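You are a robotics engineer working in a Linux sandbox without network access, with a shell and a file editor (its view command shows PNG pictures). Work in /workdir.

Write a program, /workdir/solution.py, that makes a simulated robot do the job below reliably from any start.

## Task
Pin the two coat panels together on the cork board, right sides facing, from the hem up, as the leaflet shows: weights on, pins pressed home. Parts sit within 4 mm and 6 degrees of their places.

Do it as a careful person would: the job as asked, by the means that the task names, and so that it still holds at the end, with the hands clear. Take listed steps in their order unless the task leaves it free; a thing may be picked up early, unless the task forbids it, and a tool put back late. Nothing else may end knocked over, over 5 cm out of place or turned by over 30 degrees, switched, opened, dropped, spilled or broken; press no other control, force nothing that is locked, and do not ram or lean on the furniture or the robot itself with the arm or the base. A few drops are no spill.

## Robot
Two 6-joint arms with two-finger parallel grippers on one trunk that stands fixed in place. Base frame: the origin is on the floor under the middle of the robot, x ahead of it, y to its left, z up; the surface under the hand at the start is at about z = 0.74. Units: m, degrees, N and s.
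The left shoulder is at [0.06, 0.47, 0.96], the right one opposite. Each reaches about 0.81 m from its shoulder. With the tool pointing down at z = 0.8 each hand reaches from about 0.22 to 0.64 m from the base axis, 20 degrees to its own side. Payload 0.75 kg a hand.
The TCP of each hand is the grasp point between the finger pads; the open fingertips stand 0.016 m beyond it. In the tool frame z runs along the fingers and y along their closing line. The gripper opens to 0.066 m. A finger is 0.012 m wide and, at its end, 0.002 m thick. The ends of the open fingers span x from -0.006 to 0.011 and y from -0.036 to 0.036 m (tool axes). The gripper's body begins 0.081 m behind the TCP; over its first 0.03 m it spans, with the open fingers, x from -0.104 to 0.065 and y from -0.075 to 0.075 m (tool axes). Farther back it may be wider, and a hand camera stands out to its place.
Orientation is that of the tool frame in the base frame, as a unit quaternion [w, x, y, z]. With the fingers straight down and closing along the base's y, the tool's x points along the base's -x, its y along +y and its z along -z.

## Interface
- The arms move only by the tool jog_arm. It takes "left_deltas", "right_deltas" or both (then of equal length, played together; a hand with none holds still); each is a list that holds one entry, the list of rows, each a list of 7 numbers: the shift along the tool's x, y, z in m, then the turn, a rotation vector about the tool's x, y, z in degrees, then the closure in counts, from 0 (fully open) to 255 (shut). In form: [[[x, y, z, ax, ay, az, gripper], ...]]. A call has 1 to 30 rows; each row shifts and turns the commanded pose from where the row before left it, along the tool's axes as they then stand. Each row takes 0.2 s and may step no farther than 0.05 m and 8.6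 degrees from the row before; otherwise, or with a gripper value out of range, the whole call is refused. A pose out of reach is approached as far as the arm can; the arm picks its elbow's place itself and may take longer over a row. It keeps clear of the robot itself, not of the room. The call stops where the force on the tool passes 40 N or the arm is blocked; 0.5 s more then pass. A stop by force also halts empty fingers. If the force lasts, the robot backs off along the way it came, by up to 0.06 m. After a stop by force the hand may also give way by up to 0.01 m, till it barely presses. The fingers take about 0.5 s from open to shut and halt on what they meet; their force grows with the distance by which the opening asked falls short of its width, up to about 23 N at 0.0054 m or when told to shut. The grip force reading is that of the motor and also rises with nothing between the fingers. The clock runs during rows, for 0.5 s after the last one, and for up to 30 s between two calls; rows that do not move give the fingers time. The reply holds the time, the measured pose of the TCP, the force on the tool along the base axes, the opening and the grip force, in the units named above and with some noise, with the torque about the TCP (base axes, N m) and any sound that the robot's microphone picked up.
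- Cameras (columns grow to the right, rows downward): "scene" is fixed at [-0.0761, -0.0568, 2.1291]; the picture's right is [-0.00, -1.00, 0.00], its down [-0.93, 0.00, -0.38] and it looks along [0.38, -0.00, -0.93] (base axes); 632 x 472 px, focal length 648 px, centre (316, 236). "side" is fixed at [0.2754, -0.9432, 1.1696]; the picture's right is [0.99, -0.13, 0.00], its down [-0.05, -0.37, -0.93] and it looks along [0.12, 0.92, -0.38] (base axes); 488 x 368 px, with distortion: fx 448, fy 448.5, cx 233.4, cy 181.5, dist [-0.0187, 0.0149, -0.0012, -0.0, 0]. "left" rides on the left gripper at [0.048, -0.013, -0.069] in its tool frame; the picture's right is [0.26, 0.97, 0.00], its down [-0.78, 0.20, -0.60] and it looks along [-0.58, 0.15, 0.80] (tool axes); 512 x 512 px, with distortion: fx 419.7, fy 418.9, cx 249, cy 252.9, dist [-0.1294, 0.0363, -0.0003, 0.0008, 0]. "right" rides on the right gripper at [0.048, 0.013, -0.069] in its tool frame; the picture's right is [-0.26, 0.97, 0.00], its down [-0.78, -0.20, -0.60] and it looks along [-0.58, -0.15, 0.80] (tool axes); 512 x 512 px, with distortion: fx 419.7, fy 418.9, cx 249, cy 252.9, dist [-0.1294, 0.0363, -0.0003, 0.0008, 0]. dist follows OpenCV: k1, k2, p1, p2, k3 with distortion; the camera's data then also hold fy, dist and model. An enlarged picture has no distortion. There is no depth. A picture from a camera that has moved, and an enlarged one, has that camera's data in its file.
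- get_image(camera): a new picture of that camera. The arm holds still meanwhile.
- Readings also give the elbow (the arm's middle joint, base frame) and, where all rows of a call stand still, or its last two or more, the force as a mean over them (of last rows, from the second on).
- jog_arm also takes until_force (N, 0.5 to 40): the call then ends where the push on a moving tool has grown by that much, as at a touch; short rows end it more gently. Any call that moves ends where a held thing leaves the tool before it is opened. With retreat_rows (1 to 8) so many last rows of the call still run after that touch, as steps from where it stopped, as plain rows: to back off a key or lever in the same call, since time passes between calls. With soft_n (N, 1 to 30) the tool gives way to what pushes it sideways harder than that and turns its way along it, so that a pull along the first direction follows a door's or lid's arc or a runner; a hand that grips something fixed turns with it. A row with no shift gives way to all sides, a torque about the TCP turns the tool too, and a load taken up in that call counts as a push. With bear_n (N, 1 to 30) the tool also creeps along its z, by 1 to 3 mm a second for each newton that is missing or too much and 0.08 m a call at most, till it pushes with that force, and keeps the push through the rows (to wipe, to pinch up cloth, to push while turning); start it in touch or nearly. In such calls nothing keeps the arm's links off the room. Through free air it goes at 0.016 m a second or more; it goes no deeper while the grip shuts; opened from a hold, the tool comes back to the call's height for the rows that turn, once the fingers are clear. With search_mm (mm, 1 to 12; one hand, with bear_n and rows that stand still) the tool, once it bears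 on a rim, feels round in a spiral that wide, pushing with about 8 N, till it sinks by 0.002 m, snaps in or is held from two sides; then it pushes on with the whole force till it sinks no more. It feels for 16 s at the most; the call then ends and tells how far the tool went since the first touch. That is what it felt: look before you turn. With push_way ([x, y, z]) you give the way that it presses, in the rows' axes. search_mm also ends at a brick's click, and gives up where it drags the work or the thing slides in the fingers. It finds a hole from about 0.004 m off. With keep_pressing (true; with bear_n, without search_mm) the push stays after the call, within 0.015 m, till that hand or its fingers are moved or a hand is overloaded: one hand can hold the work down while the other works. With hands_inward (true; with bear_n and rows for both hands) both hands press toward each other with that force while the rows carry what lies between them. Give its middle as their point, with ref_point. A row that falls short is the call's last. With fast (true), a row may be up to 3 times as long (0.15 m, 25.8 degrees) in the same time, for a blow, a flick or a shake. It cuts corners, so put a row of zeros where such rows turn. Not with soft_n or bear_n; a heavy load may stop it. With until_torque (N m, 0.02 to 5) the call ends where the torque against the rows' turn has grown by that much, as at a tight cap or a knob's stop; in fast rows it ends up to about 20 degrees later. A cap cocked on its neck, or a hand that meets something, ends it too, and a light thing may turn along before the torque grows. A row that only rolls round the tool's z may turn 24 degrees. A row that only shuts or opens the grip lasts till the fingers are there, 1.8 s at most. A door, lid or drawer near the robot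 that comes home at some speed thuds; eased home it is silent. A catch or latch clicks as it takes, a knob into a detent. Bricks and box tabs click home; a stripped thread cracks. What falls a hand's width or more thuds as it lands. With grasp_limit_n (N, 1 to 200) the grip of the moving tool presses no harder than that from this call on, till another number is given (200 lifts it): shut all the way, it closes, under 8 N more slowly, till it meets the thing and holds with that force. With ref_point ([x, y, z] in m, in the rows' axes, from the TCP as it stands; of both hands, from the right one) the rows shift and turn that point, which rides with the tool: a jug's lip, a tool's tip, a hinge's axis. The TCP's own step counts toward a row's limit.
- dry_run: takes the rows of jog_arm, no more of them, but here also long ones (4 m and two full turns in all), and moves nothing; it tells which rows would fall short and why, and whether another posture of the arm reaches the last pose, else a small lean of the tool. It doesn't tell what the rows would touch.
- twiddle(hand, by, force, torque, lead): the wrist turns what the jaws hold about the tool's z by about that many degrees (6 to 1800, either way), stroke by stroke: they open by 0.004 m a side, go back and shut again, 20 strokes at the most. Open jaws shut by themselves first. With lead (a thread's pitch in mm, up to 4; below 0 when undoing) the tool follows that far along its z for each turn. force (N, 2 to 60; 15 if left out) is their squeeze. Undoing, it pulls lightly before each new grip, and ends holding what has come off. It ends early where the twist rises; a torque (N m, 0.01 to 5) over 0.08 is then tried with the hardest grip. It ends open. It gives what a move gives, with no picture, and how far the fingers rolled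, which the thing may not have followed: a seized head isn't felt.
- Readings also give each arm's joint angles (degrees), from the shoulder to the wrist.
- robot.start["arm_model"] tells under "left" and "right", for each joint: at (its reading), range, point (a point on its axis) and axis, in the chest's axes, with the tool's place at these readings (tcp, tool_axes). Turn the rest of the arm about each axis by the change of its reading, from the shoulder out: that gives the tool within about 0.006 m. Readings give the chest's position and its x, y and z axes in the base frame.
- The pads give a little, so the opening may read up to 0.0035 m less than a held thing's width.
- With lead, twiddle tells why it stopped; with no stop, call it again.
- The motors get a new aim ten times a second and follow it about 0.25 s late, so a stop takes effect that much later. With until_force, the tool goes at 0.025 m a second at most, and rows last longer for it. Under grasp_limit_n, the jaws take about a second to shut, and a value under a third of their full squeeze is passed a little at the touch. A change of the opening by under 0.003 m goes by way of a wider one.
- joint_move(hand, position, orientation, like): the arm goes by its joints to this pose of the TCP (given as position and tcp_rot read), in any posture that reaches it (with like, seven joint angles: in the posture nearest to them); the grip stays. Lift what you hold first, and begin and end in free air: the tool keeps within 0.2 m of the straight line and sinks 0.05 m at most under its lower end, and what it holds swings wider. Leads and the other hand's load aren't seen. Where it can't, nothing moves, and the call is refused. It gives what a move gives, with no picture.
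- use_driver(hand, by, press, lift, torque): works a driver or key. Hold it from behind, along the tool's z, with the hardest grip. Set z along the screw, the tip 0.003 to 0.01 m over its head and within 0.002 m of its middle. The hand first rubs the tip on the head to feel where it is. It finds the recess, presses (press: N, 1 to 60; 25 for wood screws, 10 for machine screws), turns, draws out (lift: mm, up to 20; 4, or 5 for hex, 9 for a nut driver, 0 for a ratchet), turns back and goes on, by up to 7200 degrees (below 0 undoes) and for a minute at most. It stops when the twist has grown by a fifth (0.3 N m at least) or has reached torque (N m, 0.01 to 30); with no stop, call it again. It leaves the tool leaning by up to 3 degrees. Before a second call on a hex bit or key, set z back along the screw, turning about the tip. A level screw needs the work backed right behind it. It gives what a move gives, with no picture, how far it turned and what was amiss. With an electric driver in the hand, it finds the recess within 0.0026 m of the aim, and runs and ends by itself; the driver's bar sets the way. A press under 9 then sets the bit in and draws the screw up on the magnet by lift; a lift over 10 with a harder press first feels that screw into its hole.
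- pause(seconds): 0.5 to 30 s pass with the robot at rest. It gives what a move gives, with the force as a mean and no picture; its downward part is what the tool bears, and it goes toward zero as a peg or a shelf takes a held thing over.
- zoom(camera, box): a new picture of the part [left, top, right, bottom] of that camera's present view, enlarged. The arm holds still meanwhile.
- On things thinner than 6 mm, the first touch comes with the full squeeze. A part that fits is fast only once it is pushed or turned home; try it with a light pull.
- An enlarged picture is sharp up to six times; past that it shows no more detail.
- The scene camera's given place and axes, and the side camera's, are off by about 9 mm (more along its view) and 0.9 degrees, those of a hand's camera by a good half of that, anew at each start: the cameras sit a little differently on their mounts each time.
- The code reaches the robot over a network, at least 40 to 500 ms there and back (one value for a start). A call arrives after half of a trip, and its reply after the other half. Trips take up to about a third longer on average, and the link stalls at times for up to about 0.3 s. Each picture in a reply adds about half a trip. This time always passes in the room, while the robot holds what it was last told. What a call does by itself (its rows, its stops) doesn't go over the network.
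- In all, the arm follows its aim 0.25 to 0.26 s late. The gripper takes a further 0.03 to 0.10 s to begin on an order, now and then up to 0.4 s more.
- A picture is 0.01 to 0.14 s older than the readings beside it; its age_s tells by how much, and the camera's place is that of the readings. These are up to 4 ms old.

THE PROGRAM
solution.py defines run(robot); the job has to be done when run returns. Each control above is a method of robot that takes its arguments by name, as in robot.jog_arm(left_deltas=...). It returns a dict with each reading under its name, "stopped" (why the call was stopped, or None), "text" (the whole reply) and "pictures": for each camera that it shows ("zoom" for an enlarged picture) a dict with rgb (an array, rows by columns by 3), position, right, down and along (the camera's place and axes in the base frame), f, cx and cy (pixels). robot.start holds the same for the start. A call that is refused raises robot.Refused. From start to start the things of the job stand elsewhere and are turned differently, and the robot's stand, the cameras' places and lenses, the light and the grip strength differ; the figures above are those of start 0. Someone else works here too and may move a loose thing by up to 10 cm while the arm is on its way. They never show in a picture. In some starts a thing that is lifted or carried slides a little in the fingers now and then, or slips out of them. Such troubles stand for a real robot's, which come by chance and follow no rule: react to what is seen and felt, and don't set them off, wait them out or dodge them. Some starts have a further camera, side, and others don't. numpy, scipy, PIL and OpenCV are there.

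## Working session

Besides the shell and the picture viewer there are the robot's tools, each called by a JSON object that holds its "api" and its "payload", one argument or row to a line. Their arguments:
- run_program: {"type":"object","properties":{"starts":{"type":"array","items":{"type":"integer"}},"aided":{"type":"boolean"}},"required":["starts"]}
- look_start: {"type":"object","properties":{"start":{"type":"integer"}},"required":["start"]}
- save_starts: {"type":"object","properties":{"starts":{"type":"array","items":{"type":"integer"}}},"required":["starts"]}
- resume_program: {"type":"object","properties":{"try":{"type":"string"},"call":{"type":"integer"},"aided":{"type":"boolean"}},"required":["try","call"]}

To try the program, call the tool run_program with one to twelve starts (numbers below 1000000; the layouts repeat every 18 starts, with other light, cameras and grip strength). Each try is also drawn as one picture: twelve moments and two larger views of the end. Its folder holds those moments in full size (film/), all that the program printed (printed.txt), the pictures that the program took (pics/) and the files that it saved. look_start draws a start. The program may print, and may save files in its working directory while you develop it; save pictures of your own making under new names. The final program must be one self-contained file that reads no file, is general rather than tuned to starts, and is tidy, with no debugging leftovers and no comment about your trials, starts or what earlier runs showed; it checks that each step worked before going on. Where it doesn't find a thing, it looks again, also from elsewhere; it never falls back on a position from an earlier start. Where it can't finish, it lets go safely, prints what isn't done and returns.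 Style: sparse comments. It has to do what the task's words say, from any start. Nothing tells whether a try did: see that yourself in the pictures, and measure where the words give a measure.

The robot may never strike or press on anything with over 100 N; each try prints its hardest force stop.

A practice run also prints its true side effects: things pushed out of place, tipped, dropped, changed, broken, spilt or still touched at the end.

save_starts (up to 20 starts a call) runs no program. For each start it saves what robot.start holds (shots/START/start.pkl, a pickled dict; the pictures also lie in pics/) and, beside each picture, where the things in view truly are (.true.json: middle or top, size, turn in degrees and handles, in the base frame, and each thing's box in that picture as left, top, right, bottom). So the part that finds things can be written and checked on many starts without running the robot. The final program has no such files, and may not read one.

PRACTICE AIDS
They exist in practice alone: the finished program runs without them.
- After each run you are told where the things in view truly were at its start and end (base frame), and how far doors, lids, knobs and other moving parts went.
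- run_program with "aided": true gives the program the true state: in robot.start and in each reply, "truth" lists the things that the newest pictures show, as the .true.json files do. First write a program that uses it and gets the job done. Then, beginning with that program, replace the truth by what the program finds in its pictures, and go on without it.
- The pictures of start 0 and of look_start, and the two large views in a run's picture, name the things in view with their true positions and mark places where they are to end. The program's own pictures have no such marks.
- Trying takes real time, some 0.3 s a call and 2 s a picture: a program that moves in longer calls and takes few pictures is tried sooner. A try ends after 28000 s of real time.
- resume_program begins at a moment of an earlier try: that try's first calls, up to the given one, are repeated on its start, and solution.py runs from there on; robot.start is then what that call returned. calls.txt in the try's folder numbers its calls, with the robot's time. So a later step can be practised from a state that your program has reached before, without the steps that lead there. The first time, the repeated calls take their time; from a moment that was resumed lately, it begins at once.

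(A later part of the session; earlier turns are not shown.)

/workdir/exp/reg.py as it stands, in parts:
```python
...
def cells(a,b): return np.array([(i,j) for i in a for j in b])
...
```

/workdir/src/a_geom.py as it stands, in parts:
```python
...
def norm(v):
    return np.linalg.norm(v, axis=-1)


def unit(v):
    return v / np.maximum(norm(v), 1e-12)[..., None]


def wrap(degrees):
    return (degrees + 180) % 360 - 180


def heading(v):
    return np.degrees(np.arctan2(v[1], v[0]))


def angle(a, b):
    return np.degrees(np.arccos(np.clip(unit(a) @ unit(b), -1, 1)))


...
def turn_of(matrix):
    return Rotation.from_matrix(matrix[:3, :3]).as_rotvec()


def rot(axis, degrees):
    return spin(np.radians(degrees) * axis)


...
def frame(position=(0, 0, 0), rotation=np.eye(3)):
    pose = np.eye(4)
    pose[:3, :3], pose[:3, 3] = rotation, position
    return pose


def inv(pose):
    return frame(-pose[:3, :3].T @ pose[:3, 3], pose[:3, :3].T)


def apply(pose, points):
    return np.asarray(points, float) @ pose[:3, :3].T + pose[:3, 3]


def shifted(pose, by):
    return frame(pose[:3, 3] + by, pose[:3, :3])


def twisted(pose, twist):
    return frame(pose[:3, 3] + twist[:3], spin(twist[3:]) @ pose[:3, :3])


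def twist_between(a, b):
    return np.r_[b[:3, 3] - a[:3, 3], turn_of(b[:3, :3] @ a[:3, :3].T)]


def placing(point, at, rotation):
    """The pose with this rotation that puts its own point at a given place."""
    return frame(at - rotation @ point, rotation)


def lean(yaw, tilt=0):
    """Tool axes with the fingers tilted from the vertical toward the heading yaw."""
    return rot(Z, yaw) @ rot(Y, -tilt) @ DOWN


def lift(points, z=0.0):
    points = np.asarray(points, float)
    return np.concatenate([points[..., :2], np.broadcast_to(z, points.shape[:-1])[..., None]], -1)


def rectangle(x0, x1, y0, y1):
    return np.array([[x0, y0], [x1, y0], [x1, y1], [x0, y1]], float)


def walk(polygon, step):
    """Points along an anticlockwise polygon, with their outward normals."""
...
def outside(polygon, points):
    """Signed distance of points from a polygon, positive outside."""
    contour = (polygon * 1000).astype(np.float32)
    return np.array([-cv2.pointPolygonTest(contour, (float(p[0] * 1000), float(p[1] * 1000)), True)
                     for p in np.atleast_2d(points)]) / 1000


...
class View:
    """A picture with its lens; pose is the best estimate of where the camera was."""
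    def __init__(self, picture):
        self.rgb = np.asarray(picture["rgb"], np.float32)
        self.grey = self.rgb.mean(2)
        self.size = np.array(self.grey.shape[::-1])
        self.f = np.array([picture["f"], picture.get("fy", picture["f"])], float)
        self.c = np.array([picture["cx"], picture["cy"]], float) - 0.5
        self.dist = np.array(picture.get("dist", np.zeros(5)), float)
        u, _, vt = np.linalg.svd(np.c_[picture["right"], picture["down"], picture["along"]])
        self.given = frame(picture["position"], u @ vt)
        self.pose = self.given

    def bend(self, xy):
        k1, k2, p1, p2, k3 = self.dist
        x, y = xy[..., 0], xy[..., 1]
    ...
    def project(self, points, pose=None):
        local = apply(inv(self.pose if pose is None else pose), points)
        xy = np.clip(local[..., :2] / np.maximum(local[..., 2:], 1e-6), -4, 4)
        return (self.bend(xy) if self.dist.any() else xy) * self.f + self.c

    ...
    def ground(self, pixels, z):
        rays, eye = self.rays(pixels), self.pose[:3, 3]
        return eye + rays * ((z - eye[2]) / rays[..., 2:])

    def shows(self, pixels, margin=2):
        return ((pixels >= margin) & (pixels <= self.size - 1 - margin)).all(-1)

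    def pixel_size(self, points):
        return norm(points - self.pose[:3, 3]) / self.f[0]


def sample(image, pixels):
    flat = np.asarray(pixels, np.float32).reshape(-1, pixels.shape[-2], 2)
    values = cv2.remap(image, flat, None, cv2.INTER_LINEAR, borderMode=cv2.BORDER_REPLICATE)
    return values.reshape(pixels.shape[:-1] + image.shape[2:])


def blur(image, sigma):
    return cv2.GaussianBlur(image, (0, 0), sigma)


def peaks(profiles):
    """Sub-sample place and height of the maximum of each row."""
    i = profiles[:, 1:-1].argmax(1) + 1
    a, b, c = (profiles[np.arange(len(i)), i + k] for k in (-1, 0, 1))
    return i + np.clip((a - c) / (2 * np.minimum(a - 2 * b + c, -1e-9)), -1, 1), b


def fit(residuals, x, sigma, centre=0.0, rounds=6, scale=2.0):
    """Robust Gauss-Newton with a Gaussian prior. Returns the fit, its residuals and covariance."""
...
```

View /workdir/tmp/a.png

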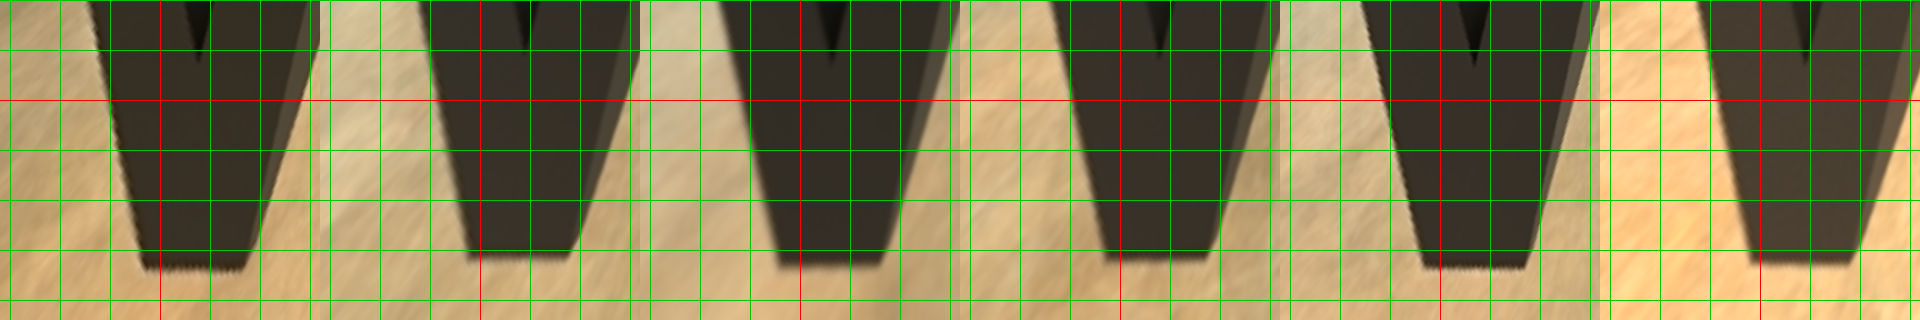

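```bash
cd /workdir; python3 - <<'E'
import sys; sys.path.insert(0,'exp')
from fit import *
E=[d for s in(0,9,14) for d in pickle.load(open(f'tmp/cal{s}.pkl','rb')) if d['k'] not in(0,60)]
for h in('right','left'):
  F=[d for d in E if d['h']==h]
  q=np.array([joints(d['r'],h) for d in F]);dq=q-np.array([d['q'] for d in F]);mv=np.array([d['q']-d['qprev'] for d in F])
  arm=np.array([np.cross(pts[3]+R[:,2]*.05-pts,-Z).dot(ax.T).diagonal() for p,R,pts,ax in [chain(h,x) for x in q]])
  for j in range(6):
    o=[]
    for s in(1,-1):
        k=mv[:,j]*s>4;A=np.c_[np.ones(k.sum()),arm[k,j]*(j in(1,3,4))];c=np.linalg.lstsq(A,dq[k,j],rcond=None)[0];o+=[c,np.std(A@c-dq[k,j]).round(2)]
    print(h,j,*o,arm[:,j].min().round(2),arm[:,j].max().round(2))
E
cat > src/b_kit.py <<'E'


# ---------------------------------------------------------------- the kit
# The working frame lies on the mat's middle, x from hem to neck. The board's frame lies on its
# cork; a panel's frame is the board's once the panel is in place, at half its thickness.

MAT_ABOVE_FLOOR, TABLE, CORK, THICK = 0.749, -0.009, 0.016, 0.002
MAT = rectangle(-0.18, 0.18, -0.44, 0.44)
GRID = 0.02
BLOCK, BLOCK_TOP = rectangle(-0.13, 0.11, -0.3755, -0.2955), 0.015
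RESTS, REST_TOP = [rectangle(x - 0.006, x + 0.006, *y) for x in (-0.075, 0.075)
                   for y in ((-0.225, -0.155), (0.178, 0.245))], 0.014
BOARD = rectangle(-0.165, 0.165, -0.095, 0.095)
RAIL, RAIL_TOP = rectangle(-0.1465, -0.1405, -0.07, 0.07), 0.008
STOPS, STOP_RADIUS = mm((-112, -63.3), (68, -43)), 0.003
HOLES = np.c_[np.linspace(-0.1258, 0.1122, 9),
              mm(-50.7, -46.2, -41.6, -36.7, -31.5, -27.8, -27.7, -30.1, -26.2), np.zeros(9)]
DOTS = HOLES * X - 0.0826 * Y
RINGS = mm((-114.8, 25.2, 0), (-51.8, 16.2, 0))
PIN_COLOURS = ["red", "white", "white", "white", "red", "white", "white", "white", "red"]

SEAM_EDGE = [(-140, -64.2), (-120, -60.8), (-66, -52.4), (-8, -42.5), (8, -40.2), (21, -38.8),
             (34, -38), (45, -38.1), (66, -39.3), (83, -41.2), (93, -41.3), (101, -40.4),
             (109, -38.4), (116, -35.6), (123, -32), (128.3, -28.5), (133.3, -24.5), (146, -11.8)]
WIDE = mm(*SEAM_EDGE, (146, 2), (128, 6), (120, 14), (118, 30), (79, 25.6), (46, 20.6), (33, 20.8),
          (16.6, 22.8), (-8.4, 28.2), (-51.6, 40), (-89, 50.8), (-140, 66.2))
NARROW = mm(*SEAM_EDGE, (146, 8.1), (125, 4.3), (103.4, -2.1), (91, -3.9), (81, -4.5), (61, -4.3),
            (48, -3.3), (23, -3.1), (-7, -3.9), (-46.6, -5.9), (-140, -11.7))


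def circle(centre, radius, count=12):
    a = np.arange(count) * 2 * np.pi / count
    return np.asarray(centre)[:2] + radius * np.c_[np.cos(a), np.sin(a)]


def rims(centres, radius, count):
    """Points on circles, with normals toward their middles."""
    points = np.concatenate([lift(circle(c, radius, count)) for c in centres])
    return points, np.tile(-lift(circle((0, 0), 1, count)), (len(centres), 1))


class Failure(Exception):
    """A step that could not be done."""
E
cat > src/c_arm.py <<'E'


# ---------------------------------------------------------------- arms

UPPER_ARM, FOREARM, HAND, CRANK = 0.30595, 0.2999, 0.1997, 11.25
LOW = np.array([-170, -95, 20, -170, -100, -172.0])
HIGH = np.array([170, 69, 160, 170, 123, 172.0])
FULL_OPENING = 0.0661
TIP = mm(3.5, 0, 16.3)
TIP_CORNERS = mm((-1.5, 0, 16.3), (8.5, 0, 16.3))
BENCH_EDGE, BENCH_TOP = 0.135, -0.12


def chain(q):
    """Tool pose, joint places and joint axes, seen from the shoulder."""
    waist = rot(Z, q[0])
    elbow = waist @ rot(Y, q[1] + CRANK)[:, 2] * UPPER_ARM
    forearm = waist @ rot(Y, q[1] + q[2]) @ rot(Z, q[3])
    wrist = elbow + forearm[:, 2] * FOREARM
    tool = forearm @ rot(Y, q[4]) @ rot(Z, q[5])
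    places = np.array([np.zeros(3), np.zeros(3), elbow, wrist, wrist, wrist])
    axes = np.array([Z, waist[:, 1], waist[:, 1], forearm[:, 2], forearm[:, 1], tool[:, 2]])
    return frame(wrist + tool[:, 2] * HAND, tool), places, axes


def jacobian(q, point=np.zeros(3)):
    pose, places, axes = chain(q)
    return pose, np.r_[np.cross(axes, apply(pose, point) - places).T, axes.T]


def joints_near(q, pose, rounds=5, damping=0.004):
    """Damped inverse kinematics, which keeps the wrist calm where its axes line up."""
    weights = np.array([1, 1, 1, 0.1, 0.1, 0.1])
    for _ in range(rounds):
        at, j = jacobian(q)
        j = j * weights[:, None]
        error = twist_between(at, pose) * weights
        q = q + np.degrees(np.linalg.solve(j.T @ j + damping ** 2 * np.eye(6), j.T @ error))
    return q


def postures(pose):
    """The elbow-up joint angles within range that give this pose."""
    wrist = pose[:3, 3] - pose[:3, 2] * HAND
    d = norm(wrist)
    if not 0.1 < d < UPPER_ARM + FOREARM:
        return []
    bend = np.degrees(np.arccos((d * d - UPPER_ARM ** 2 - FOREARM ** 2) / (2 * UPPER_ARM * FOREARM)))
    upper = angle(wrist, Z) - np.degrees(np.arccos((d * d + UPPER_ARM ** 2 - FOREARM ** 2) / (2 * d * UPPER_ARM)))
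    m = (rot(Z, heading(wrist)) @ rot(Y, upper + bend)).T @ pose[:3, :3]
    q = np.array([heading(wrist), upper - CRANK, bend + CRANK,
                  heading(m[:, 2]), angle(m[:, 2], Z), heading((-m[2, 0], m[2, 1]))])
    flipped = wrap(q * (1, 1, 1, 1, -1, 1) + (0, 0, 0, 180, 0, 180))
    return [p for p in (q, flipped) if (p > LOW).all() and (p < HIGH).all()]


def hand_points(opening):
    """Points on the outside of the fingers, and on the rest of the hand."""
    fingers = [(x, side * (opening / 2 + y), 0.0163 - back)
               for back in mm(0, 3, 6, 10, 14, 19, 24, 30, 38, 48, 60, 70) for side in (-1, 1)
               for x in (-0.0015 - 0.26 * back, 0.0035, 0.0085 + 0.26 * back)
               for y in (0.02 * back, min(0.0015 + 0.29 * back, 0.021))]
    camera = [(x, y, z) for x, z in mm((55, -64), (60, -71), (65, -78)) for y in mm(-24, -12, 0, 12, 24)]
    rail = [(x, y, z) for x in mm(-24, 24) for y in np.linspace(-0.075, 0.075, 11) for z in mm(-72, -100)]
    mount = [(x, y, z) for x, z in mm((-65, -110), (-85, -102), (-102, -95), (-107, -106), (-112, -117), (-100, -135))
             for y in mm(-23, -12, 0, 12, 23)]
    wrist = [(x, y, z) for x in mm(-30, 30) for y in mm(-35, 35) for z in mm(-130, -170, -220)]
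    return np.array(fingers), np.array(camera + rail + mount + wrist)


class Rig:
    """The robot and its newest readings."""

    def __init__(self, robot):
        self.robot = robot
        self.reading = robot.start

    def call(self, control, **arguments):
        reply = getattr(self.robot, control)(**arguments)
        if "clock" in reply:
            self.reading = reply
        return reply

    def picture(self, camera, box=None):
        if box is None:
            return View(self.call("get_image", camera=camera)["pictures"][camera])
        return View(self.call("zoom", camera=camera, box=[int(round(v)) for v in box])["pictures"]["zoom"])


class Arm:
    """One arm, with its own calibration and with its joints' sag and friction compensated."""

    # stand (shift, turn), joint zeros, camera mount (shift, turn)
    DOUBT = np.r_[0.025, 0.025, 0.004, [0.004] * 3, 0.03, 0.015, 0.015, [0.05] * 3, [0.007] * 3, [0.007] * 3]

    def __init__(self, rig, name):
        self.rig, self.name = rig, name
        self.side = 1 if name == "left" else -1
        self.signs = np.array([-self.side, 1, 1, -self.side, 1, -self.side])
        start = rig.robot.start
        self.shoulder = frame(np.add(start["chest position"], start["arm_model"][name]["point"][1]))
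        self.stand = self.shoulder
        self.lens = View(start["pictures"][name])
        self.mount = inv(self.read_pose()) @ inv(self.shoulder) @ self.lens.given
        self.errors, self.spread, self.fixes = np.zeros(18), np.diag(self.DOUBT ** 2), []
        self.learnt = np.zeros((2, 6))
        self.aim = self.read_pose()
        self.closure = 0
        self.cached = None, None

    def read(self, what):
        return self.rig.reading[f"{self.name}_{what}"]

    def read_pose(self):
        rotation = Rotation.from_quat(np.roll(self.read("tcp_rot"), -1)).as_matrix()
        return inv(self.shoulder) @ frame(self.read("position"), rotation)

    @property
    def q(self):
        if self.cached[0] is not self.rig.reading:
            rounded = np.delete(self.read("joint angles"), 2) * self.signs
            self.cached = self.rig.reading, joints_near(rounded, self.read_pose(), 1, 0.08)
        return self.cached[1]

    @property
    def opening(self):
        return self.read("opening")

    @property
    def pose(self):
        return self.pose_at(self.q)

    def pose_at(self, q, errors=None):
        errors = self.errors if errors is None else errors
        return twisted(self.stand, errors[:6]) @ chain(q + np.degrees(errors[6:12]))[0]

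    def camera_at(self, q, errors=None):
        errors = self.errors if errors is None else errors
        return self.pose_at(q, errors) @ twisted(self.mount, errors[12:])

    def from_shoulder(self, pose):
        return inv(twisted(self.stand, self.errors[:6])) @ pose

    def bearing(self, point):
        return heading(point - self.stand[:3, 3])

    def solve(self, pose, near=None):
        """Joint angles for a pose, or None if it is out of reach."""
        options = [q - np.degrees(self.errors[6:12]) for q in postures(self.from_shoulder(pose))]
        if near is None:
            return min(options, key=lambda q: abs(q[3]) + 0.3 * abs(q[5]), default=None)
        return min(options, key=lambda q: norm(q - near), default=None)

    def follow(self, q, pose):
        zeros = np.degrees(self.errors[6:12])
        return joints_near(q + zeros, self.from_shoulder(pose)) - zeros

    def line(self, q, goal, step):
        """Joint angles along the straight line from posture q to a pose."""
        start = self.pose_at(q)
        twist = twist_between(start, goal)
        count = int(max(norm(twist[:3]) / step, norm(twist[3:]) / min(0.1, 8 * step))) + 1
        path = []
        for k in range(1, count + 1):
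            q = self.follow(q, twisted(start, twist * k / count))
            path.append(q)
        return path

    def photo(self, around=None, least=90):
        """A picture from the hand, enlarged on the given points if there are any."""
        box = None
        if around is not None:
            box = zoom_box(self.lens, self.lens.project(around, self.camera_at(self.q)), least)
        view = self.rig.picture(self.name, box)
        view.q = joints_near(self.q, inv(self.shoulder) @ view.given @ inv(self.mount), 1, 0.08)
        view.tool, view.pose = self.pose_at(view.q), self.camera_at(view.q)
        view.hidden = self.silhouettes(view.q)[:2]
        return view

    def silhouettes(self, q=None):
        """Corners of convex pieces that cover the fingers, the hand and the arm."""
        q = self.q if q is None else q
        pose = self.pose_at(q)
        fingers, rest = hand_points(self.opening)
        pieces = [fingers[side * fingers[:, 1] >= 0] for side in (-1, 1)]
        pieces += [rest[:15], rest[15:59], rest[59:89], rest[89:]]
        joints = apply(twisted(self.stand, self.errors[:6]), chain(q + np.degrees(self.errors[6:12]))[1])
        ball = 0.055 * np.r_[np.eye(3), -np.eye(3)]
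        return [apply(pose, p) for p in pieces] + [np.r_[joints[i] + ball, joints[i + 1] + ball] for i in (1, 2)]

    def calibrate(self, q, seen, covariance):
        """Takes in one sighting of the hand camera's true pose."""
        floor = np.diag([0.00015] * 3 + [0.0005] * 3) ** 2
        self.fixes.append((q, seen, np.linalg.inv(np.linalg.cholesky(covariance + floor))))

        def residuals(errors):
            return np.concatenate([w @ twist_between(self.camera_at(at, errors), pose) for at, pose, w in self.fixes])

        self.errors, misfit, self.spread = fit(residuals, self.errors, self.DOUBT, rounds=4, scale=4)
        return misfit

    def doubt_at(self, q):
        """How far off the calibration may be in this posture, in m."""
        pose = self.camera_at(q)
        j = np.array([twist_between(pose, self.camera_at(q, self.errors + e * 1e-5)) for e in np.eye(18)]).T
        j = j * 1e5 * np.array([1, 1, 1, 0.1, 0.1, 0.1])[:, None]
        return np.sqrt(np.trace(j @ self.spread @ j.T))

    def lead(self, q, way):
        """What to add to the joints' aim so that they come to rest at q, moving this way."""
        pose = chain(q)[0]
        lever = norm((pose[:3, 3] - 0.15 * pose[:3, 2])[:2])
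        rising = np.array([0.18, 0.25 - 1.2 * lever, 0.25, 0.2, 0.2, 0.28]) + self.learnt[0]
        falling = np.array([-0.18, -0.55 - 4.6 * lever, -0.75, -0.2, -0.3, -0.28]) + self.learnt[1]
        return (rising + falling) / 2 + way * (rising - falling) / 2

    def learn(self, goal, way, moved, gain):
        miss = np.clip(goal - self.q, -0.8, 0.8)
        if abs(goal[4]) < 15:
            miss[[3, 5]] = 0
        for row, sign in enumerate((1, -1)):
            self.learnt[row] += gain * miss * ((way * sign > 0.9) & moved)
        self.learnt = np.clip(self.learnt, -1.2, 1.2)

    def jump(self, q):
        """A move by the joints, through free air."""
        before = self.q
        way = np.tanh(q - before)
        aim = np.clip(q + self.lead(q, way), LOW - 2, HIGH + 0.7)
        pose = self.shoulder @ chain(aim)[0]
        reply = self.rig.call("joint_move", hand=self.name, position=pose[:3, 3].tolist(),
                              orientation=np.roll(Rotation.from_matrix(pose[:3, :3]).as_quat(), 1).tolist(),
                              like=np.insert(aim * self.signs, 2, 0).tolist())
        self.aim = chain(aim)[0]
        if reply["stopped"]:
            self.aim = self.read_pose()
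            raise Failure(f"the {self.name} arm was stopped: {reply['stopped']}")
        self.learn(q, way, abs(q - before) > 4, 0.4)

    def send(self, aims, closures=None):
        """Plays aims for the joints as rows; tells whether they all ran."""
        rows = []
        for k, aim in enumerate(aims):
            self.closure = self.closure if closures is None else closures[k]
            start = self.aim
            goal = start if aim is None else chain(np.clip(aim, LOW - 2, HIGH + 0.7))[0]
            twist = twist_between(start, goal)
            count = int(max(norm(twist[:3]) / 0.048, norm(twist[3:]) / 0.145)) + 1
            for part in range(1, count + 1):
                pose = twisted(start, twist * part / count)
                step = inv(self.aim) @ pose
                rows.append([*step[:3, 3].tolist(), *np.degrees(turn_of(step)).tolist(), int(self.closure)])
                self.aim = pose
        for first in range(0, len(rows), 30):
            if self.rig.call("jog_arm", **{f"{self.name}_deltas": [rows[first:first + 30]]})["stopped"]:
                self.aim = self.read_pose()
                return False
        return True

    def glide(self, *goals, step=0.012, free=True):
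        """Straight moves through poses, ending with the joints' friction unloaded."""
        aims, q, way = [], self.q, np.zeros(6)
        for goal in goals:
            path = self.line(q, goal, step)
            for ahead in path:
                turned = np.clip((ahead - q) * len(path) / 0.04, -1, 1) ** 3
                if len(path) > 1 and abs(turned - way)[:3].max() > 0.7:
                    aims.append(q + self.lead(q, 0.9 * turned))
                q, way = ahead, turned
                aims.append(q + self.lead(q, way))
        done = self.send(aims + [aims[-1], q + self.lead(q, 0)])
        if done and free:
            self.learn(q, way, True, 0.6)
        return done

    def settle(self, goal, within=0.0005, point=TIP, tries=6, step=0.012):
        """Glides to a pose and corrects till a point of the tool is close enough."""
        for _ in range(tries):
            pose = self.pose
            miss = norm(apply(pose, point) - apply(goal, point))
            if miss < within and norm(twist_between(pose, goal)[3:]) < max(0.008, 10 * within):
                return True
            self.glide(goal, step=step)
        return norm(apply(self.pose, point) - apply(goal, point)) < 3 * within

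    def grip(self, opening, rows=1):
        closure = np.clip(round(255 * (1 - opening / FULL_OPENING)), 0, 255)
        if closure != self.closure:
            now = 255 * (1 - self.opening / FULL_OPENING)
            self.send([None] * rows, np.clip(np.linspace(now, closure, rows + 1)[1:].round(), 0, 255))
        return self.opening
E
python3 - <<'E'
s=open('/workdir/src/a_geom.py').read()
s=s.replace("        self.pose = self.given\n","        self.pose = self.given\n        self.q = self.tool = None\n        self.hidden = []\n")
s=s.replace('''    def pixel_size(self''','''    def clear(self, pixels):
        """Whether pixels lie in the picture and are not covered by the robot."""
        mask = np.ones(self.grey.shape, np.float32)
        for piece in self.hidden:
            hull = cv2.convexHull(self.project(piece).round().astype(np.int32))
            cv2.fillConvexPoly(mask, hull, 0)
        return self.shows(pixels) & (sample(cv2.erode(mask, np.ones((7, 7))), pixels) > 0.5)

    def pixel_size(self''')
s=s.replace('''def sample(image''','''def zoom_box(view, pixels, least):
    low, high = pixels.min(0), pixels.max(0)
    size = view.size * np.clip(((high - low) / view.size).max(), least / view.size[0], 0.98)
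    corner = np.clip((low + high - size) / 2, 0, view.size - size)
    return [*corner, *(corner + size)]


def sample(image''')
open('/workdir/src/a_geom.py','w').write(s)
E
```

```text
right 0 [-0.19  0.  ] 0.08 [0.19 0.  ] 0.08 0.0 0.0
right 1 [-1.2   2.87] 0.18 [0.37 5.1 ] 0.11 0.29 0.61
right 2 [-0.29  0.  ] 0.2 [0.72 0.  ] 0.32 0.24 0.32
right 3 [-0.24 11.76] 0.2 [ 0.16 13.23] 0.24 -0.03 0.02
right 4 [-0.23  7.92] 0.22 [0.35 0.31] 0.22 -0.03 0.03
right 5 [-0.31  0.  ] 0.26 [0.23 0.  ] 0.22 -0.0 0.0
left 0 [-0.17  0.  ] 0.09 [0.17 0.  ] 0.07 0.0 0.0
left 1 [-0.48  1.7 ] 0.18 [0.54 4.57] 0.16 0.28 0.6
left 2 [-0.28  0.  ] 0.24 [0.66 0.  ] 0.35 0.25 0.31
left 3 [-0.12 14.28] 0.18 [0.24 9.96] 0.2 -0.03 0.03
left 4 [-0.21 -0.48] 0.29 [ 0.19 11.5 ] 0.31 -0.02 0.02
left 5 [-0.25  0.  ] 0.17 [0.33 0.  ] 0.17 -0.0 0.0
```

```bash
cd /workdir; python3 - <<'E'
s=open('src/c_arm.py').read()
a=s.index("        pose = chain(q)[0]\n        lever");b=s.index("    def learn(")
s=s[:a]+'''        pose, places, axes = chain(q)
        lever = (np.cross(pose[:3, 3] - 0.15 * pose[:3, 2] - places, -Z) * axes).sum(1)
        sag = lever * (0, 0, 0, 11, 11, 0)
        rising = np.array([0.18, 0.9 - 2.3 * lever[1], 0.28, 0.2, 0.23, 0.28]) + self.learnt[0]
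        falling = np.array([-0.18, -0.45 - 4.85 * lever[1], -0.7, -0.2, -0.27, -0.28]) + self.learnt[1]
        return (rising + falling) / 2 + way * (rising - falling) / 2 - sag

'''+s[b:]
open('src/c_arm.py','w').write(s)
E
cat > src/d_vision.py <<'E'


# ---------------------------------------------------------------- seeing

TEXEL = 0.0005
ON_TABLE = np.array([0.02, 0.02, 1e-5, 1e-5, 1e-5, 0.2])


def greenness(rgb):
    return (rgb[..., 1] - rgb[..., 0]) / (rgb[..., 1] + rgb[..., 0] + 10)


def plane(low, high, step, z):
    xs, ys = (np.arange(a, b + step / 2, step) for a, b in zip(low[:2], high[:2]))
    return lift(np.stack(np.meshgrid(xs, ys, indexing="ij"), -1), z)


def mosaic(views, points):
    """The colours of a raster of points as the views show them, and where any does."""
    total, weight = np.zeros(points.shape, np.float32), np.zeros(points.shape[:2], np.float32)
    step = norm(points[0, 1] - points[0, 0])
    for view in views:
        rows, columns = np.nonzero(view.shows(view.project(points[::8, ::8]), -30))
        if len(rows):
            part = tuple(slice(max(8 * i.min() - 8, 0), 8 * i.max() + 9) for i in (rows, columns))
            pixels = view.project(points[part])
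            w = np.clip(np.minimum(pixels, view.size - 1 - pixels).min(-1), 0, 40) * view.clear(pixels)
            smooth = blur(view.rgb, max(0.3, 0.4 * step / view.pixel_size(points[part]).min()))
            total[part] += sample(smooth, pixels) * w[..., None]
            weight[part] += w
    return total / np.maximum(weight, 1e-6)[..., None], weight > 0


def detail(rgb, mask, limit):
    """Fine contrast, free of lighting, within a mask."""
    mask = cv2.erode(mask.astype(np.uint8), np.ones((5, 5))).astype(np.float32)
    level = np.log(rgb.mean(2) + 8) * mask
    fine, coarse = (blur(level, s) / (blur(mask, s) + 1e-4) for s in (0.8, 4))
    return np.clip(fine - coarse, -limit, limit) * mask, mask


class Pattern:
    """A flat texture whose patches can be found again in pictures."""

    def __init__(self, texture, cells, green):
        self.texture, self.green = texture, green
        self.cells = np.array([(i, j) for i in cells[0] for j in cells[1]])
        self.places = lift(self.cells * TEXEL)

    def match(self, view, pose, reach, least=0.45, half=16):
        """The patches that were found, and their pixels."""
        world = apply(pose, lift(self.cells * TEXEL))
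        steepness = np.maximum(unit(view.pose[:3, 3] - world)[:, 2], 1e-3)
        chosen = np.nonzero(view.clear(view.project(world)) & (view.pixel_size(world) / steepness < 0.0016))[0]
        found, places, r = [], [], int(reach / TEXEL)
        if len(chosen):
            low, high = self.cells[chosen].min(0) - r - half, self.cells[chosen].max(0) + r + half
            rgb, mask = mosaic([view], apply(pose, plane(low * TEXEL, high * TEXEL, TEXEL, 0)))
            if self.green:
                mask &= greenness(blur(rgb, 1.5)) > 0.025
            image, mask = detail(rgb, mask, 0.06 if self.green else 0.25)
            for k in chosen:
                (i, j), (a, b) = self.cells[k] - low, self.cells[k] + np.array(self.texture.shape) // 2
                if mask[i - half:i + half, j - half:j + half].mean() < 0.75:
                    continue
                score = cv2.matchTemplate(image[i - r - half:i + r + half + 1, j - r - half:j + r + half + 1],
                                          self.texture[a - half:a + half + 1, b - half:b + half + 1],
                                          cv2.TM_CCOEFF_NORMED)
                u, v = np.unravel_index(score.argmax(), score.shape)
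                if score[u, v] > least and 0 < min(u, v) and max(u, v) < 2 * r:
                    found.append(k)
                    places.append(self.cells[k] - r + peaks(np.array([score[:, v], score[u]]))[0])
        return np.array(found, int), view.project(apply(pose, lift(np.reshape(places, (-1, 2)) * TEXEL)))


def grid_pattern():
    n, (a, b) = round(GRID / TEXEL), np.round(MAT[2] / TEXEL).astype(int)
    lines = np.zeros((2 * a + 1, 2 * b + 1), np.float32)
    lines[n:-n:n, n:-n] = lines[n:-n, n:-n:n] = 1
    return Pattern(blur(lines, 1) - blur(lines, 4), (range(n - a, a, n), range(n - b, b, n)), True)


def cork_pattern(views, board):
    rgb, seen = mosaic(views, apply(board, plane(BOARD[0], BOARD[2], TEXEL, 0)))
    return Pattern(detail(rgb, seen, 0.25)[0], (range(-260, 313, 38), range(-170, 171, 34)), False)


def camera_from(sightings, guess, prior, sigma):
    """A camera's pose from (view, points, pixels); also the inlier count and covariance."""
    def residuals(x):
        return np.concatenate([(v.project(p, twisted(prior, x)) - px).ravel() for v, p, px in sightings]) / 0.4

    x, misfit, covariance = fit(residuals, twist_between(prior, guess), sigma)
    return twisted(prior, x), int((norm(misfit.reshape(-1, 2)) < 3).sum()), covariance


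def consistent(view, points, pixels):
    """Which matches on one plane agree with each other."""
    if len(points) < 8:
        return np.zeros(len(points), bool)
    seen = view.ground(pixels, points[0, 2])
    inliers = cv2.findHomography(points[:, :2] * 1000, seen[:, :2] * 1000, cv2.RANSAC, 1.0)[1]
    return np.zeros(len(points), bool) if inliers is None else inliers.ravel() > 0


def find_shape(likeness, points, polygon, yaws, border=0.008):
    """Best (score, pose) of a polygon on a raster that is 1 on the thing and 0 off it."""
    step = norm(points[0, 1] - points[0, 0])
    n = int((norm(polygon).max() + border) / step) + 2
    padded = cv2.copyMakeBorder(likeness.astype(np.float32), n, n, n, n, cv2.BORDER_CONSTANT, value=0)
    best = -1, None
    for yaw in yaws:
        shape = np.zeros((2 * n + 1, 2 * n + 1), np.float32)
        corners = (polygon @ rot(Z, yaw)[:2, :2].T / step + n)[:, ::-1]
        cv2.fillPoly(shape, [np.round(corners * 16).astype(np.int32)], 1, shift=4)
        ring = cv2.dilate(shape, np.ones((3, 3)), iterations=int(border / step)) - shape
        score = cv2.matchTemplate(padded, shape / shape.sum() - 0.6 * ring / ring.sum(), cv2.TM_CCORR)
        at = np.unravel_index(score.argmax(), score.shape)
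        if score[at] > best[0]:
            best = score[at], frame(points[at], rot(Z, yaw))
    return best


def edges(view, points, normals, tangents, reach):
    """Going outward across an outline: the first clear edge's pixel, its normal, and if there is one."""
    middle = view.project(points)
    along = unit(view.project(points + 1e-4 * tangents) - middle)
    across = np.c_[along[:, 1], -along[:, 0]]
    scale = ((view.project(points + 1e-4 * normals) - middle) * across).sum(1) / 1e-4
    across *= np.sign(scale)[:, None]
    span = np.maximum(abs(scale) * reach, 2.5)
    steps = np.arange(-np.ceil(span.max()) - 2, np.ceil(span.max()) + 2.1, 0.5)
    colours = sample(view.soft, middle[:, None] + across[:, None] * steps[:, None])
    strength = norm(np.gradient(colours, axis=1)) * 2 / (colours.mean(2) + 40)
    strength[abs(steps) > span[:, None] + 1] = 0
    inner = strength[:, 1:-1]
    crest = (inner >= strength[:, :-2]) & (inner > strength[:, 2:]) & (abs(steps[1:-1]) <= span[:, None])
    crest &= inner > np.maximum(0.4 * (inner * crest).max(1, keepdims=True), 0.035)
    first = crest.argmax(1)
    offset = steps[first] + 0.5 * peaks(strength[np.arange(len(first))[:, None], first[:, None] + np.arange(3)])[0]
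    pixels = middle + across * offset[:, None]
    return pixels, across, crest.any(1) & view.clear(pixels)


def trace(views, outline, pose, sigma, reaches, prior=None):
    """Fits a thing's outline to the edges in the views, with doubts sigma along its own axes.

    Returns the pose, the share of the visible outline that fits, and the doubts that remain.
    """
    prior = pose if prior is None else prior
    x = twist_between(np.eye(4), inv(prior) @ pose)
    share, covariance = 0.0, np.diag(np.square(sigma))
    for reach in reaches:
        found, visible = [], 0
        for view in views:
            points, normals, tangents, slack = outline(apply(inv(pose), view.pose[:3, 3]), reach, pose)
            keep = view.clear(view.project(apply(pose, points)))
            if keep.sum() > 2:
                world, turn = apply(pose, points[keep]), pose[:3, :3].T
                pixels, across, good = edges(view, world, normals[keep] @ turn, tangents[keep] @ turn, reach)
                noise = np.hypot(0.3, slack[keep] / view.pixel_size(world))
                found.append((view, points[keep][good], pixels[good], (across / noise[:, None])[good]))
                visible += keep.sum()
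        if sum(len(f[1]) for f in found) < 8:
            return pose, 0.0, np.asarray(sigma)

        def residuals(t):
            at = prior @ twisted(np.eye(4), t)
            return np.concatenate([((v.project(apply(at, p)) - px) * n).sum(1) for v, p, px, n in found])

        x, misfit, covariance = fit(residuals, x, sigma, rounds=5)
        pose, share = prior @ twisted(np.eye(4), x), (abs(misfit) < 2.5).sum() / visible
    return pose, share, np.sqrt(np.diag(covariance))


def board_outline(eye, reach, pose):
    points, normals = walk(BOARD, 0.008)
    slack = np.where(((eye - points) * normals).sum(1) > 0, 0.002, 0.0004)
    if reach < 0.0045:
        dots, inward = rims(DOTS, 0.0049, 12)
        points, normals, slack = np.r_[points, dots], np.r_[normals, -inward], np.r_[slack, [0.00015] * len(dots)]
    return points, normals, np.cross(Z, normals), slack


class Panel:
    def __init__(self, name, polygon, layer):
        self.name, self.polygon = name, polygon
        self.seat = frame(Z * THICK * (layer + 0.5))
        self.pose = None
        self.cover = None
        moments = cv2.moments((polygon * 1000).astype(np.float32))
        self.centre = mm(moments["m10"], moments["m01"], 0) / moments["m00"]

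    def outline(self, eye, reach, pose):
        points, normals = walk(self.polygon, 0.004)
        top = np.sign(eye[2]) * THICK / 2
        wall = np.clip((unit(eye - points) * normals).sum(1), 0, 1)
        points[:, 2] = np.where(wall > 0, 0, top)
        slack = 0.00025 + wall * THICK / 2
        if reach < 0.0025:
            rim, inward = rims(HOLES, 0.00205, 12)
            points, normals = np.r_[points, lift(rim, top)], np.r_[normals, inward]
            slack = np.r_[slack, [0.0001] * len(rim)]
        keep = np.ones(len(points), bool)
        if self.cover is not None and self.cover.pose is not None:
            keep = outside(self.cover.polygon, apply(inv(self.cover.pose) @ pose, points)) > reach + 0.001
        return points[keep], normals[keep], np.cross(Z, normals)[keep], slack[keep]

    def corners(self, margin=0.0):
        points, normals = walk(self.polygon, 0.01)
        return apply(self.pose, points + margin * normals)

    def span(self, x):
        """Middle and width of the panel at this distance along it."""
        points = walk(self.polygon, 0.0005)[0]
        y = points[abs(points[:, 0] - x) < 0.003, 1]
        return np.array([x, (y.min() + y.max()) / 2, 0]), y.max() - y.min()


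class Overhead:
    """The fixed camera, set against the mat."""

    def __init__(self, rig):
        self.rig = rig
        self.lens = View(rig.robot.start["pictures"]["scene"])
        self.grid = grid_pattern()
        self.arms = []

    def picture(self, box=None):
        view = self.rig.picture("scene", box)
        view.pose = self.lens.pose
        view.hidden = [piece for arm in self.arms for piece in arm.silhouettes()]
        return view

    def look(self, points, times=5.0):
        """Enlarged pictures that together show all the points."""
        pixels = self.lens.project(points)
        pixels, size, views = pixels[self.lens.shows(pixels)], self.lens.size / times - 6, []
        while len(pixels):
            axis = np.argmax(np.ptp(pixels, axis=0) / size)
            first = pixels[pixels[:, axis].argmin()]
            options = []
            for part in np.linspace(0, 1, 21):
                corner = first - size * part * (np.arange(2) != axis) - 1e-6
                options.append(((pixels >= corner) & (pixels <= corner + size + 1e-5)).all(1))
            taken = max(options, key=np.sum)
            views.append(self.picture(zoom_box(self.lens, np.r_[pixels[taken] - 3, pixels[taken] + 3],
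                                               self.lens.size[0] / 6)))
            pixels = pixels[~taken]
        return views

    def find_mat(self):
        """Finds the mat, and returns its pose in the robot's base frame."""
        view = self.rig.picture("scene")
        points = plane((0.05, -0.85), (1.0, 0.85), 0.005, MAT_ABOVE_FLOOR)
        green = (greenness(mosaic([view], points)[0]) > 0.04).astype(np.uint8)
        green = cv2.morphologyEx(cv2.morphologyEx(green, cv2.MORPH_OPEN, np.ones((3, 3))),
                                 cv2.MORPH_CLOSE, np.ones((9, 9)))
        score, mat = find_shape(green, points, MAT, np.arange(-30, 30.1, 1), 0.016)
        if score < 0.3:
            return None
        rim, normals = walk(MAT, 0.01)
        outline = rim, normals, np.cross(Z, normals), np.full(len(rim), 0.002)
        mat = trace([view], lambda *_: outline, mat, ON_TABLE, (0.015, 0.008))[0]
        self.lens.pose = prior = inv(mat) @ view.given
        views = self.look(plane(MAT[0], MAT[2], 0.01, 0).reshape(-1, 3), 4.5)
        grid = self.grid
        for reach in (0.008, 0.002):
            matches = [(v, *grid.match(v, np.eye(4), reach, 0.35, 18)) for v in views]
            self.lens.pose, count, _ = camera_from([(v, grid.places[k], px) for v, k, px in matches],
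                                                   self.lens.pose, prior, [0.02] * 6)
            for v in views:
                v.pose = self.lens.pose
        if count < 80:
            return None
        # The printed lines are not quite evenly spaced.
        found = np.concatenate([k for _, k, _ in matches])
        seen = np.concatenate([v.ground(px, 0) for v, _, px in matches])
        for axis in (0, 1):
            for line in np.unique(grid.cells[:, axis]):
                on = grid.cells[found, axis] == line
                if on.sum() > 3:
                    grid.places[grid.cells[:, axis] == line, axis] = np.median(seen[on, axis])
        return mat, views


def find_board(views):
    points = plane(MAT[0] - 0.12, MAT[2] + 0.12, 0.004, CORK)
    rgb = mosaic(views, points)[0]
    cork = (greenness(rgb) < -0.09) & (rgb[..., 2] < 0.8 * rgb[..., 1])
    score, pose = find_shape(cork, points, BOARD, np.arange(-60, 61, 2))
    return pose if score > 0.3 else None


def find_panel(views, panel, colour):
    """Rough poses of a panel, either way up, best first."""
    points = plane(MAT[0] - 0.1, MAT[2] + 0.06, 0.003, CORK)
    rgb = mosaic(views, points)[0]
    options = []
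    for flip in (np.eye(3), rot(X, 180)):
        score, pose = find_shape(colour(rgb, points), points, panel.polygon @ flip[:2, :2], np.arange(0, 360, 3))
        options.append((score, pose @ frame(rotation=flip)))
    return [pose for _, pose in sorted(options, key=lambda o: -o[0])]


def pale(rgb, points):
    on_mat = (abs(points[..., :2]) < MAT[2]).all(-1)
    return np.clip((rgb[..., 2] / np.percentile(rgb[on_mat][:, 2], 97.5) - 0.7) / 0.2, 0, 1)
E
python3 - <<'E'
s=open('/workdir/src/a_geom.py').read()
s=s.replace("        self.grey = self.rgb.mean(2)\n        self.size = np.array(self.grey.shape[::-1])\n","        self.soft = blur(self.rgb, 0.8)\n        self.size = np.array(self.rgb.shape[1::-1])\n").replace("self.grey.shape","self.rgb.shape[:2]")
open('/workdir/src/a_geom.py','w').write(s)
E
cat > src/f_job.py <<'E'


# ---------------------------------------------------------------- the job

class Job:
    def __init__(self, robot):
        self.rig = Rig(robot)
        self.left, self.right = self.arms = [Arm(self.rig, name) for name in ("left", "right")]
        self.overhead = Overhead(self.rig)
        self.wide, self.narrow = Panel("wide panel", WIDE, 0), Panel("narrow panel", NARROW, 1)
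        self.wide.cover = self.narrow
        self.board = self.cork = None

    def park(self, arm):
        q = np.array([arm.side * 58, -12, 112, 0, 70, 0.0])
        if abs(arm.q - q).max() > 5:
            arm.jump(q)

    def survey(self):
        for arm in self.arms:
            self.park(arm)
        mat, views = self.overhead.find_mat()
        for arm in self.arms:
            arm.stand = inv(mat) @ arm.shoulder
        self.overhead.arms = self.arms
        self.board, share, _ = trace(views, board_outline, find_board(views), ON_TABLE, (0.008, 0.004, 0.0015))
        log('board', share, show(self.board))  # DBG
        self.cork = cork_pattern(views, self.board)
        for panel in (self.wide, self.narrow):
            panel.pose, share, _ = trace(views, panel.outline, find_panel(views, panel, pale)[0], ON_TABLE, (0.008, 0.004, 0.002, 0.001))
            log(panel.name, share, show(panel.pose))  # DBG
        return views

    def fix(self, arm):
        """Finds the hand camera's true pose from the cork and the mat, and recalibrates."""
        view, grid = arm.photo(), self.overhead.grid
        prior, sigma = view.pose, [0.03] * 3 + [0.1] * 3
        if arm.doubt_at(view.q) > 0.002:
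            found, pixels = self.cork.match(view, self.board, 0.045)
            points = apply(self.board, self.cork.places[found])
            good = consistent(view, points, pixels)
            if good.sum() < 10:
                return False
            view.pose = camera_from([(view, points[good], pixels[good])], prior, prior, sigma)[0]
        for reach in (0.006, 0.002):
            (a, on_cork), (b, on_mat) = self.cork.match(view, self.board, reach), grid.match(view, np.eye(4), reach, 0.4, 18)
            sightings = [(view, apply(self.board, self.cork.places[a]), on_cork), (view, grid.places[b], on_mat)]
            view.pose, count, covariance = camera_from(sightings, view.pose, prior, sigma)
        log('fix', arm.name, view.q.round(), len(a), len(b), count, 'doubt', round(arm.doubt_at(view.q) * 1000, 1), 'surprise', show(inv(prior) @ view.pose))  # DBG
        if count < max(12, 0.6 * (len(a) + len(b))):
            return False
        arm.calibrate(view.q, view.pose, covariance)
        return True

    def viewpoints(self, arm, targets):
        """Postures in which the hand camera looks at one of the targets from well above."""
        sight = arm.mount[:3, :3] @ unit(np.array([0, -0.3, 1]))
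        options = []
        for target in targets:
            for yaw in range(-135, 136, 45):
                for tilt in (-30, 0, 30):
                    for bank in (-25, 0, 25):
                        turn = lean(arm.bearing(target) + yaw, tilt) @ rot(X, bank)
                        ray = turn @ sight
                        pose = placing(arm.mount[:3, 3], target + ray * 0.17 / ray[2], turn)
                        q = arm.solve(pose)
                        if q is not None and ray[2] < -0.55 and abs(q[3]) < 75:
                            hand = apply(pose, np.concatenate(hand_points(FULL_OPENING)))
                            if hand[:, 2].min() > 0.075 and abs(hand[:, 0]).max() < 0.22:
                                options.append(q)
        return options

    def calibrate(self, arm):
        over_cork = self.viewpoints(arm, apply(self.board, mm((-70, 20 * arm.side, 0), (50, 20 * arm.side, 0))))
        over_mat = self.viewpoints(arm, [(x, arm.side * y, 0) for x in (-0.07, 0.07) for y in (0.25, 0.34)])
        for options, count in ((over_cork, 5), (over_cork + over_mat, 9)):
            for _ in range(2 * count):
                if len(arm.fixes) < count and options:
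                    if arm.fixes:
                        k = np.argmax([arm.doubt_at(q) for q in options])
                    else:
                        k = np.argmin([abs(q[3]) + abs(q[5]) + abs(q[1] + q[2] + q[4] - 180) for q in options])
                    arm.jump(options.pop(k))
                    self.fix(arm)
E
cat > src/dbg.py <<'E'
import time, pickle
np.set_printoptions(precision=2, suppress=True, linewidth=220)
LOG = open('log.txt', 'w'); T0 = time.time(); NC = [0]
def log(*a): print('[%d %.0f/%.0f]' % (NC[0], time.time() - T0, time.process_time()), *[round(float(v), 3) if isinstance(v, (float, np.floating)) else v for v in a], file=LOG, flush=True)
def show(T): return '%s %s' % ((T[:3, 3] * 1000).round(1), np.degrees(turn_of(T)).round(1))
_call = Rig.call
def call(self, control, **k):
    NC[0] += 1
    try: r = _call(self, control, **k)
    except Exception as e:
        log('REFUSED', control, e); raise
    if r.get('stopped'): log('STOPPED', control, r['stopped'])
    extra = [l for l in r['text'].split('\n') if 'clock' in r and not l.startswith(('clock', 'left_', 'right_', 'chest', 'left joints', 'right joints'))]
    if extra: log('NOTE', control, extra)
    if r.get('truth'): self.truth = r['truth']
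    return r
Rig.call = call
def side(job, P, k=6):
    if 'side' not in job.rig.robot.start['pictures']: return
    v = View(job.rig.robot.start['pictures']['side']); v.pose = job.right.stand @ inv(job.right.shoulder) @ v.given
    job.rig.picture('side', zoom_box(v, v.project(np.array([P])), v.size[0] / k))
def armstate(a, goal=None):
    log('  ', a.name, 'q', a.q.round(1), 'tip', (apply(a.pose, TIP) * 1000).round(1), '' if goal is None else ('miss', ((apply(a.pose, TIP) - apply(goal, TIP)) * 1000).round(1).tolist(), np.degrees(twist_between(goal, a.pose)[3:]).round(1).tolist()), 'F', a.read('force'), 'open', a.opening, a.read('gripper_force'))
E
cat > build.sh <<'E'
#!/bin/bash
# usage: build.sh [experiment.py]  -> debug build with the experiment's run() last
cd /workdir; cat src/[a-z]_*.py src/dbg.py $1 > solution.py; python3 -m py_compile solution.py
E
chmod +x build.sh
cat > exp/e1.py <<'E'
def run(robot):
    job = Job(robot); views = job.survey()
    for arm in job.arms:
        job.calibrate(arm); log(arm.errors * 1000, arm.learnt)
        if arm is job.left: job.park(arm)
    a = job.right
    for P, tilt in ((mm(-100, -300, 60), -38), (mm(0, -400, 60), 0), (mm(-120, -50, 60), 52), (mm(20, -30, 60), 52)):
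        goal = placing(TIP, P, lean(a.bearing(P) + (90 if tilt < 0 else 0), tilt))
        a.jump(a.solve(shifted(goal, Z * .03))); armstate(a, shifted(goal, Z * .03))
        for k in range(4): a.glide(goal); armstate(a, goal)
        goal = shifted(goal, -Z * .008); a.glide(goal, step=.002); log('down'); armstate(a, goal)
        log(a.learnt.ravel())
E
./build.sh exp/e1.py
```

```text
(no output)
```

{"api": "run_program", "payload": {
  "starts": [1]
}}

```text
start 1: the program ran to its end; ended at 139 s after 81 calls; force stops 0; side effects: none; picture: runs/007_start1/film.png
truly, at the start (base frame, m): trial side panel middle [0.543, 0.276, 0.764], turned -90.0 degrees; trial front panel middle [0.543, -0.129, 0.764], turned 90.0 degrees; brass cloth weight middle [0.504, 0.384, 0.765], turned 87.0 degrees; brass cloth weight middle [0.642, 0.473, 0.765], turned -106.0 degrees; push pin middle [0.407, -0.273, 0.768], turned 72.0 degrees; push pin middle [0.464, -0.363, 0.754], turned -92.0 degrees; push pin middle [0.48, -0.253, 0.768], turned -90.0 degrees; push pin middle [0.478, -0.334, 0.754], turned -19.0 degrees; push pin middle [0.53, -0.253, 0.768], turned -90.0 degrees; push pin middle [0.574, -0.368, 0.754], turned 61.0 degrees; push pin middle [0.576, -0.282, 0.769], turned 73.0 degrees; push pin middle [0.655, -0.368, 0.754], turned 104.0 degrees; push pin middle [0.667, -0.263, 0.754], turned -91.0 degrees; pinning board middle [0.54, 0.06, 0.761], turned -90.0 degrees; seam kit board middle [0.54, 0.06, 0.752], turned -90.0 degrees
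truly, at the end (base frame, m): trial side panel middle [0.543, 0.276, 0.764], turned -90.0 degrees; trial front panel middle [0.543, -0.129, 0.764], turned 90.0 degrees; brass cloth weight middle [0.504, 0.384, 0.765], turned 87.0 degrees; brass cloth weight middle [0.642, 0.473, 0.765], turned -106.0 degrees; push pin middle [0.407, -0.273, 0.768], turned 72.0 degrees; push pin middle [0.464, -0.363, 0.754], turned -92.0 degrees; push pin middle [0.48, -0.253, 0.768], turned -90.0 degrees; push pin middle [0.478, -0.334, 0.754], turned -19.0 degrees; push pin middle [0.53, -0.253, 0.768], turned -90.0 degrees; push pin middle [0.574, -0.368, 0.754], turned 61.0 degrees; push pin middle [0.576, -0.282, 0.769], turned 73.0 degrees; push pin middle [0.655, -0.368, 0.754], turned 104.0 degrees; push pin middle [0.667, -0.263, 0.754], turned -91.0 degrees; pinning board middle [0.54, 0.06, 0.761], turned -90.0 degrees; seam kit board middle [0.54, 0.06, 0.752], turned -90.0 degrees; seam leaflet middle [0.903, 0.003, 0.873], turned -81.0 degrees
```

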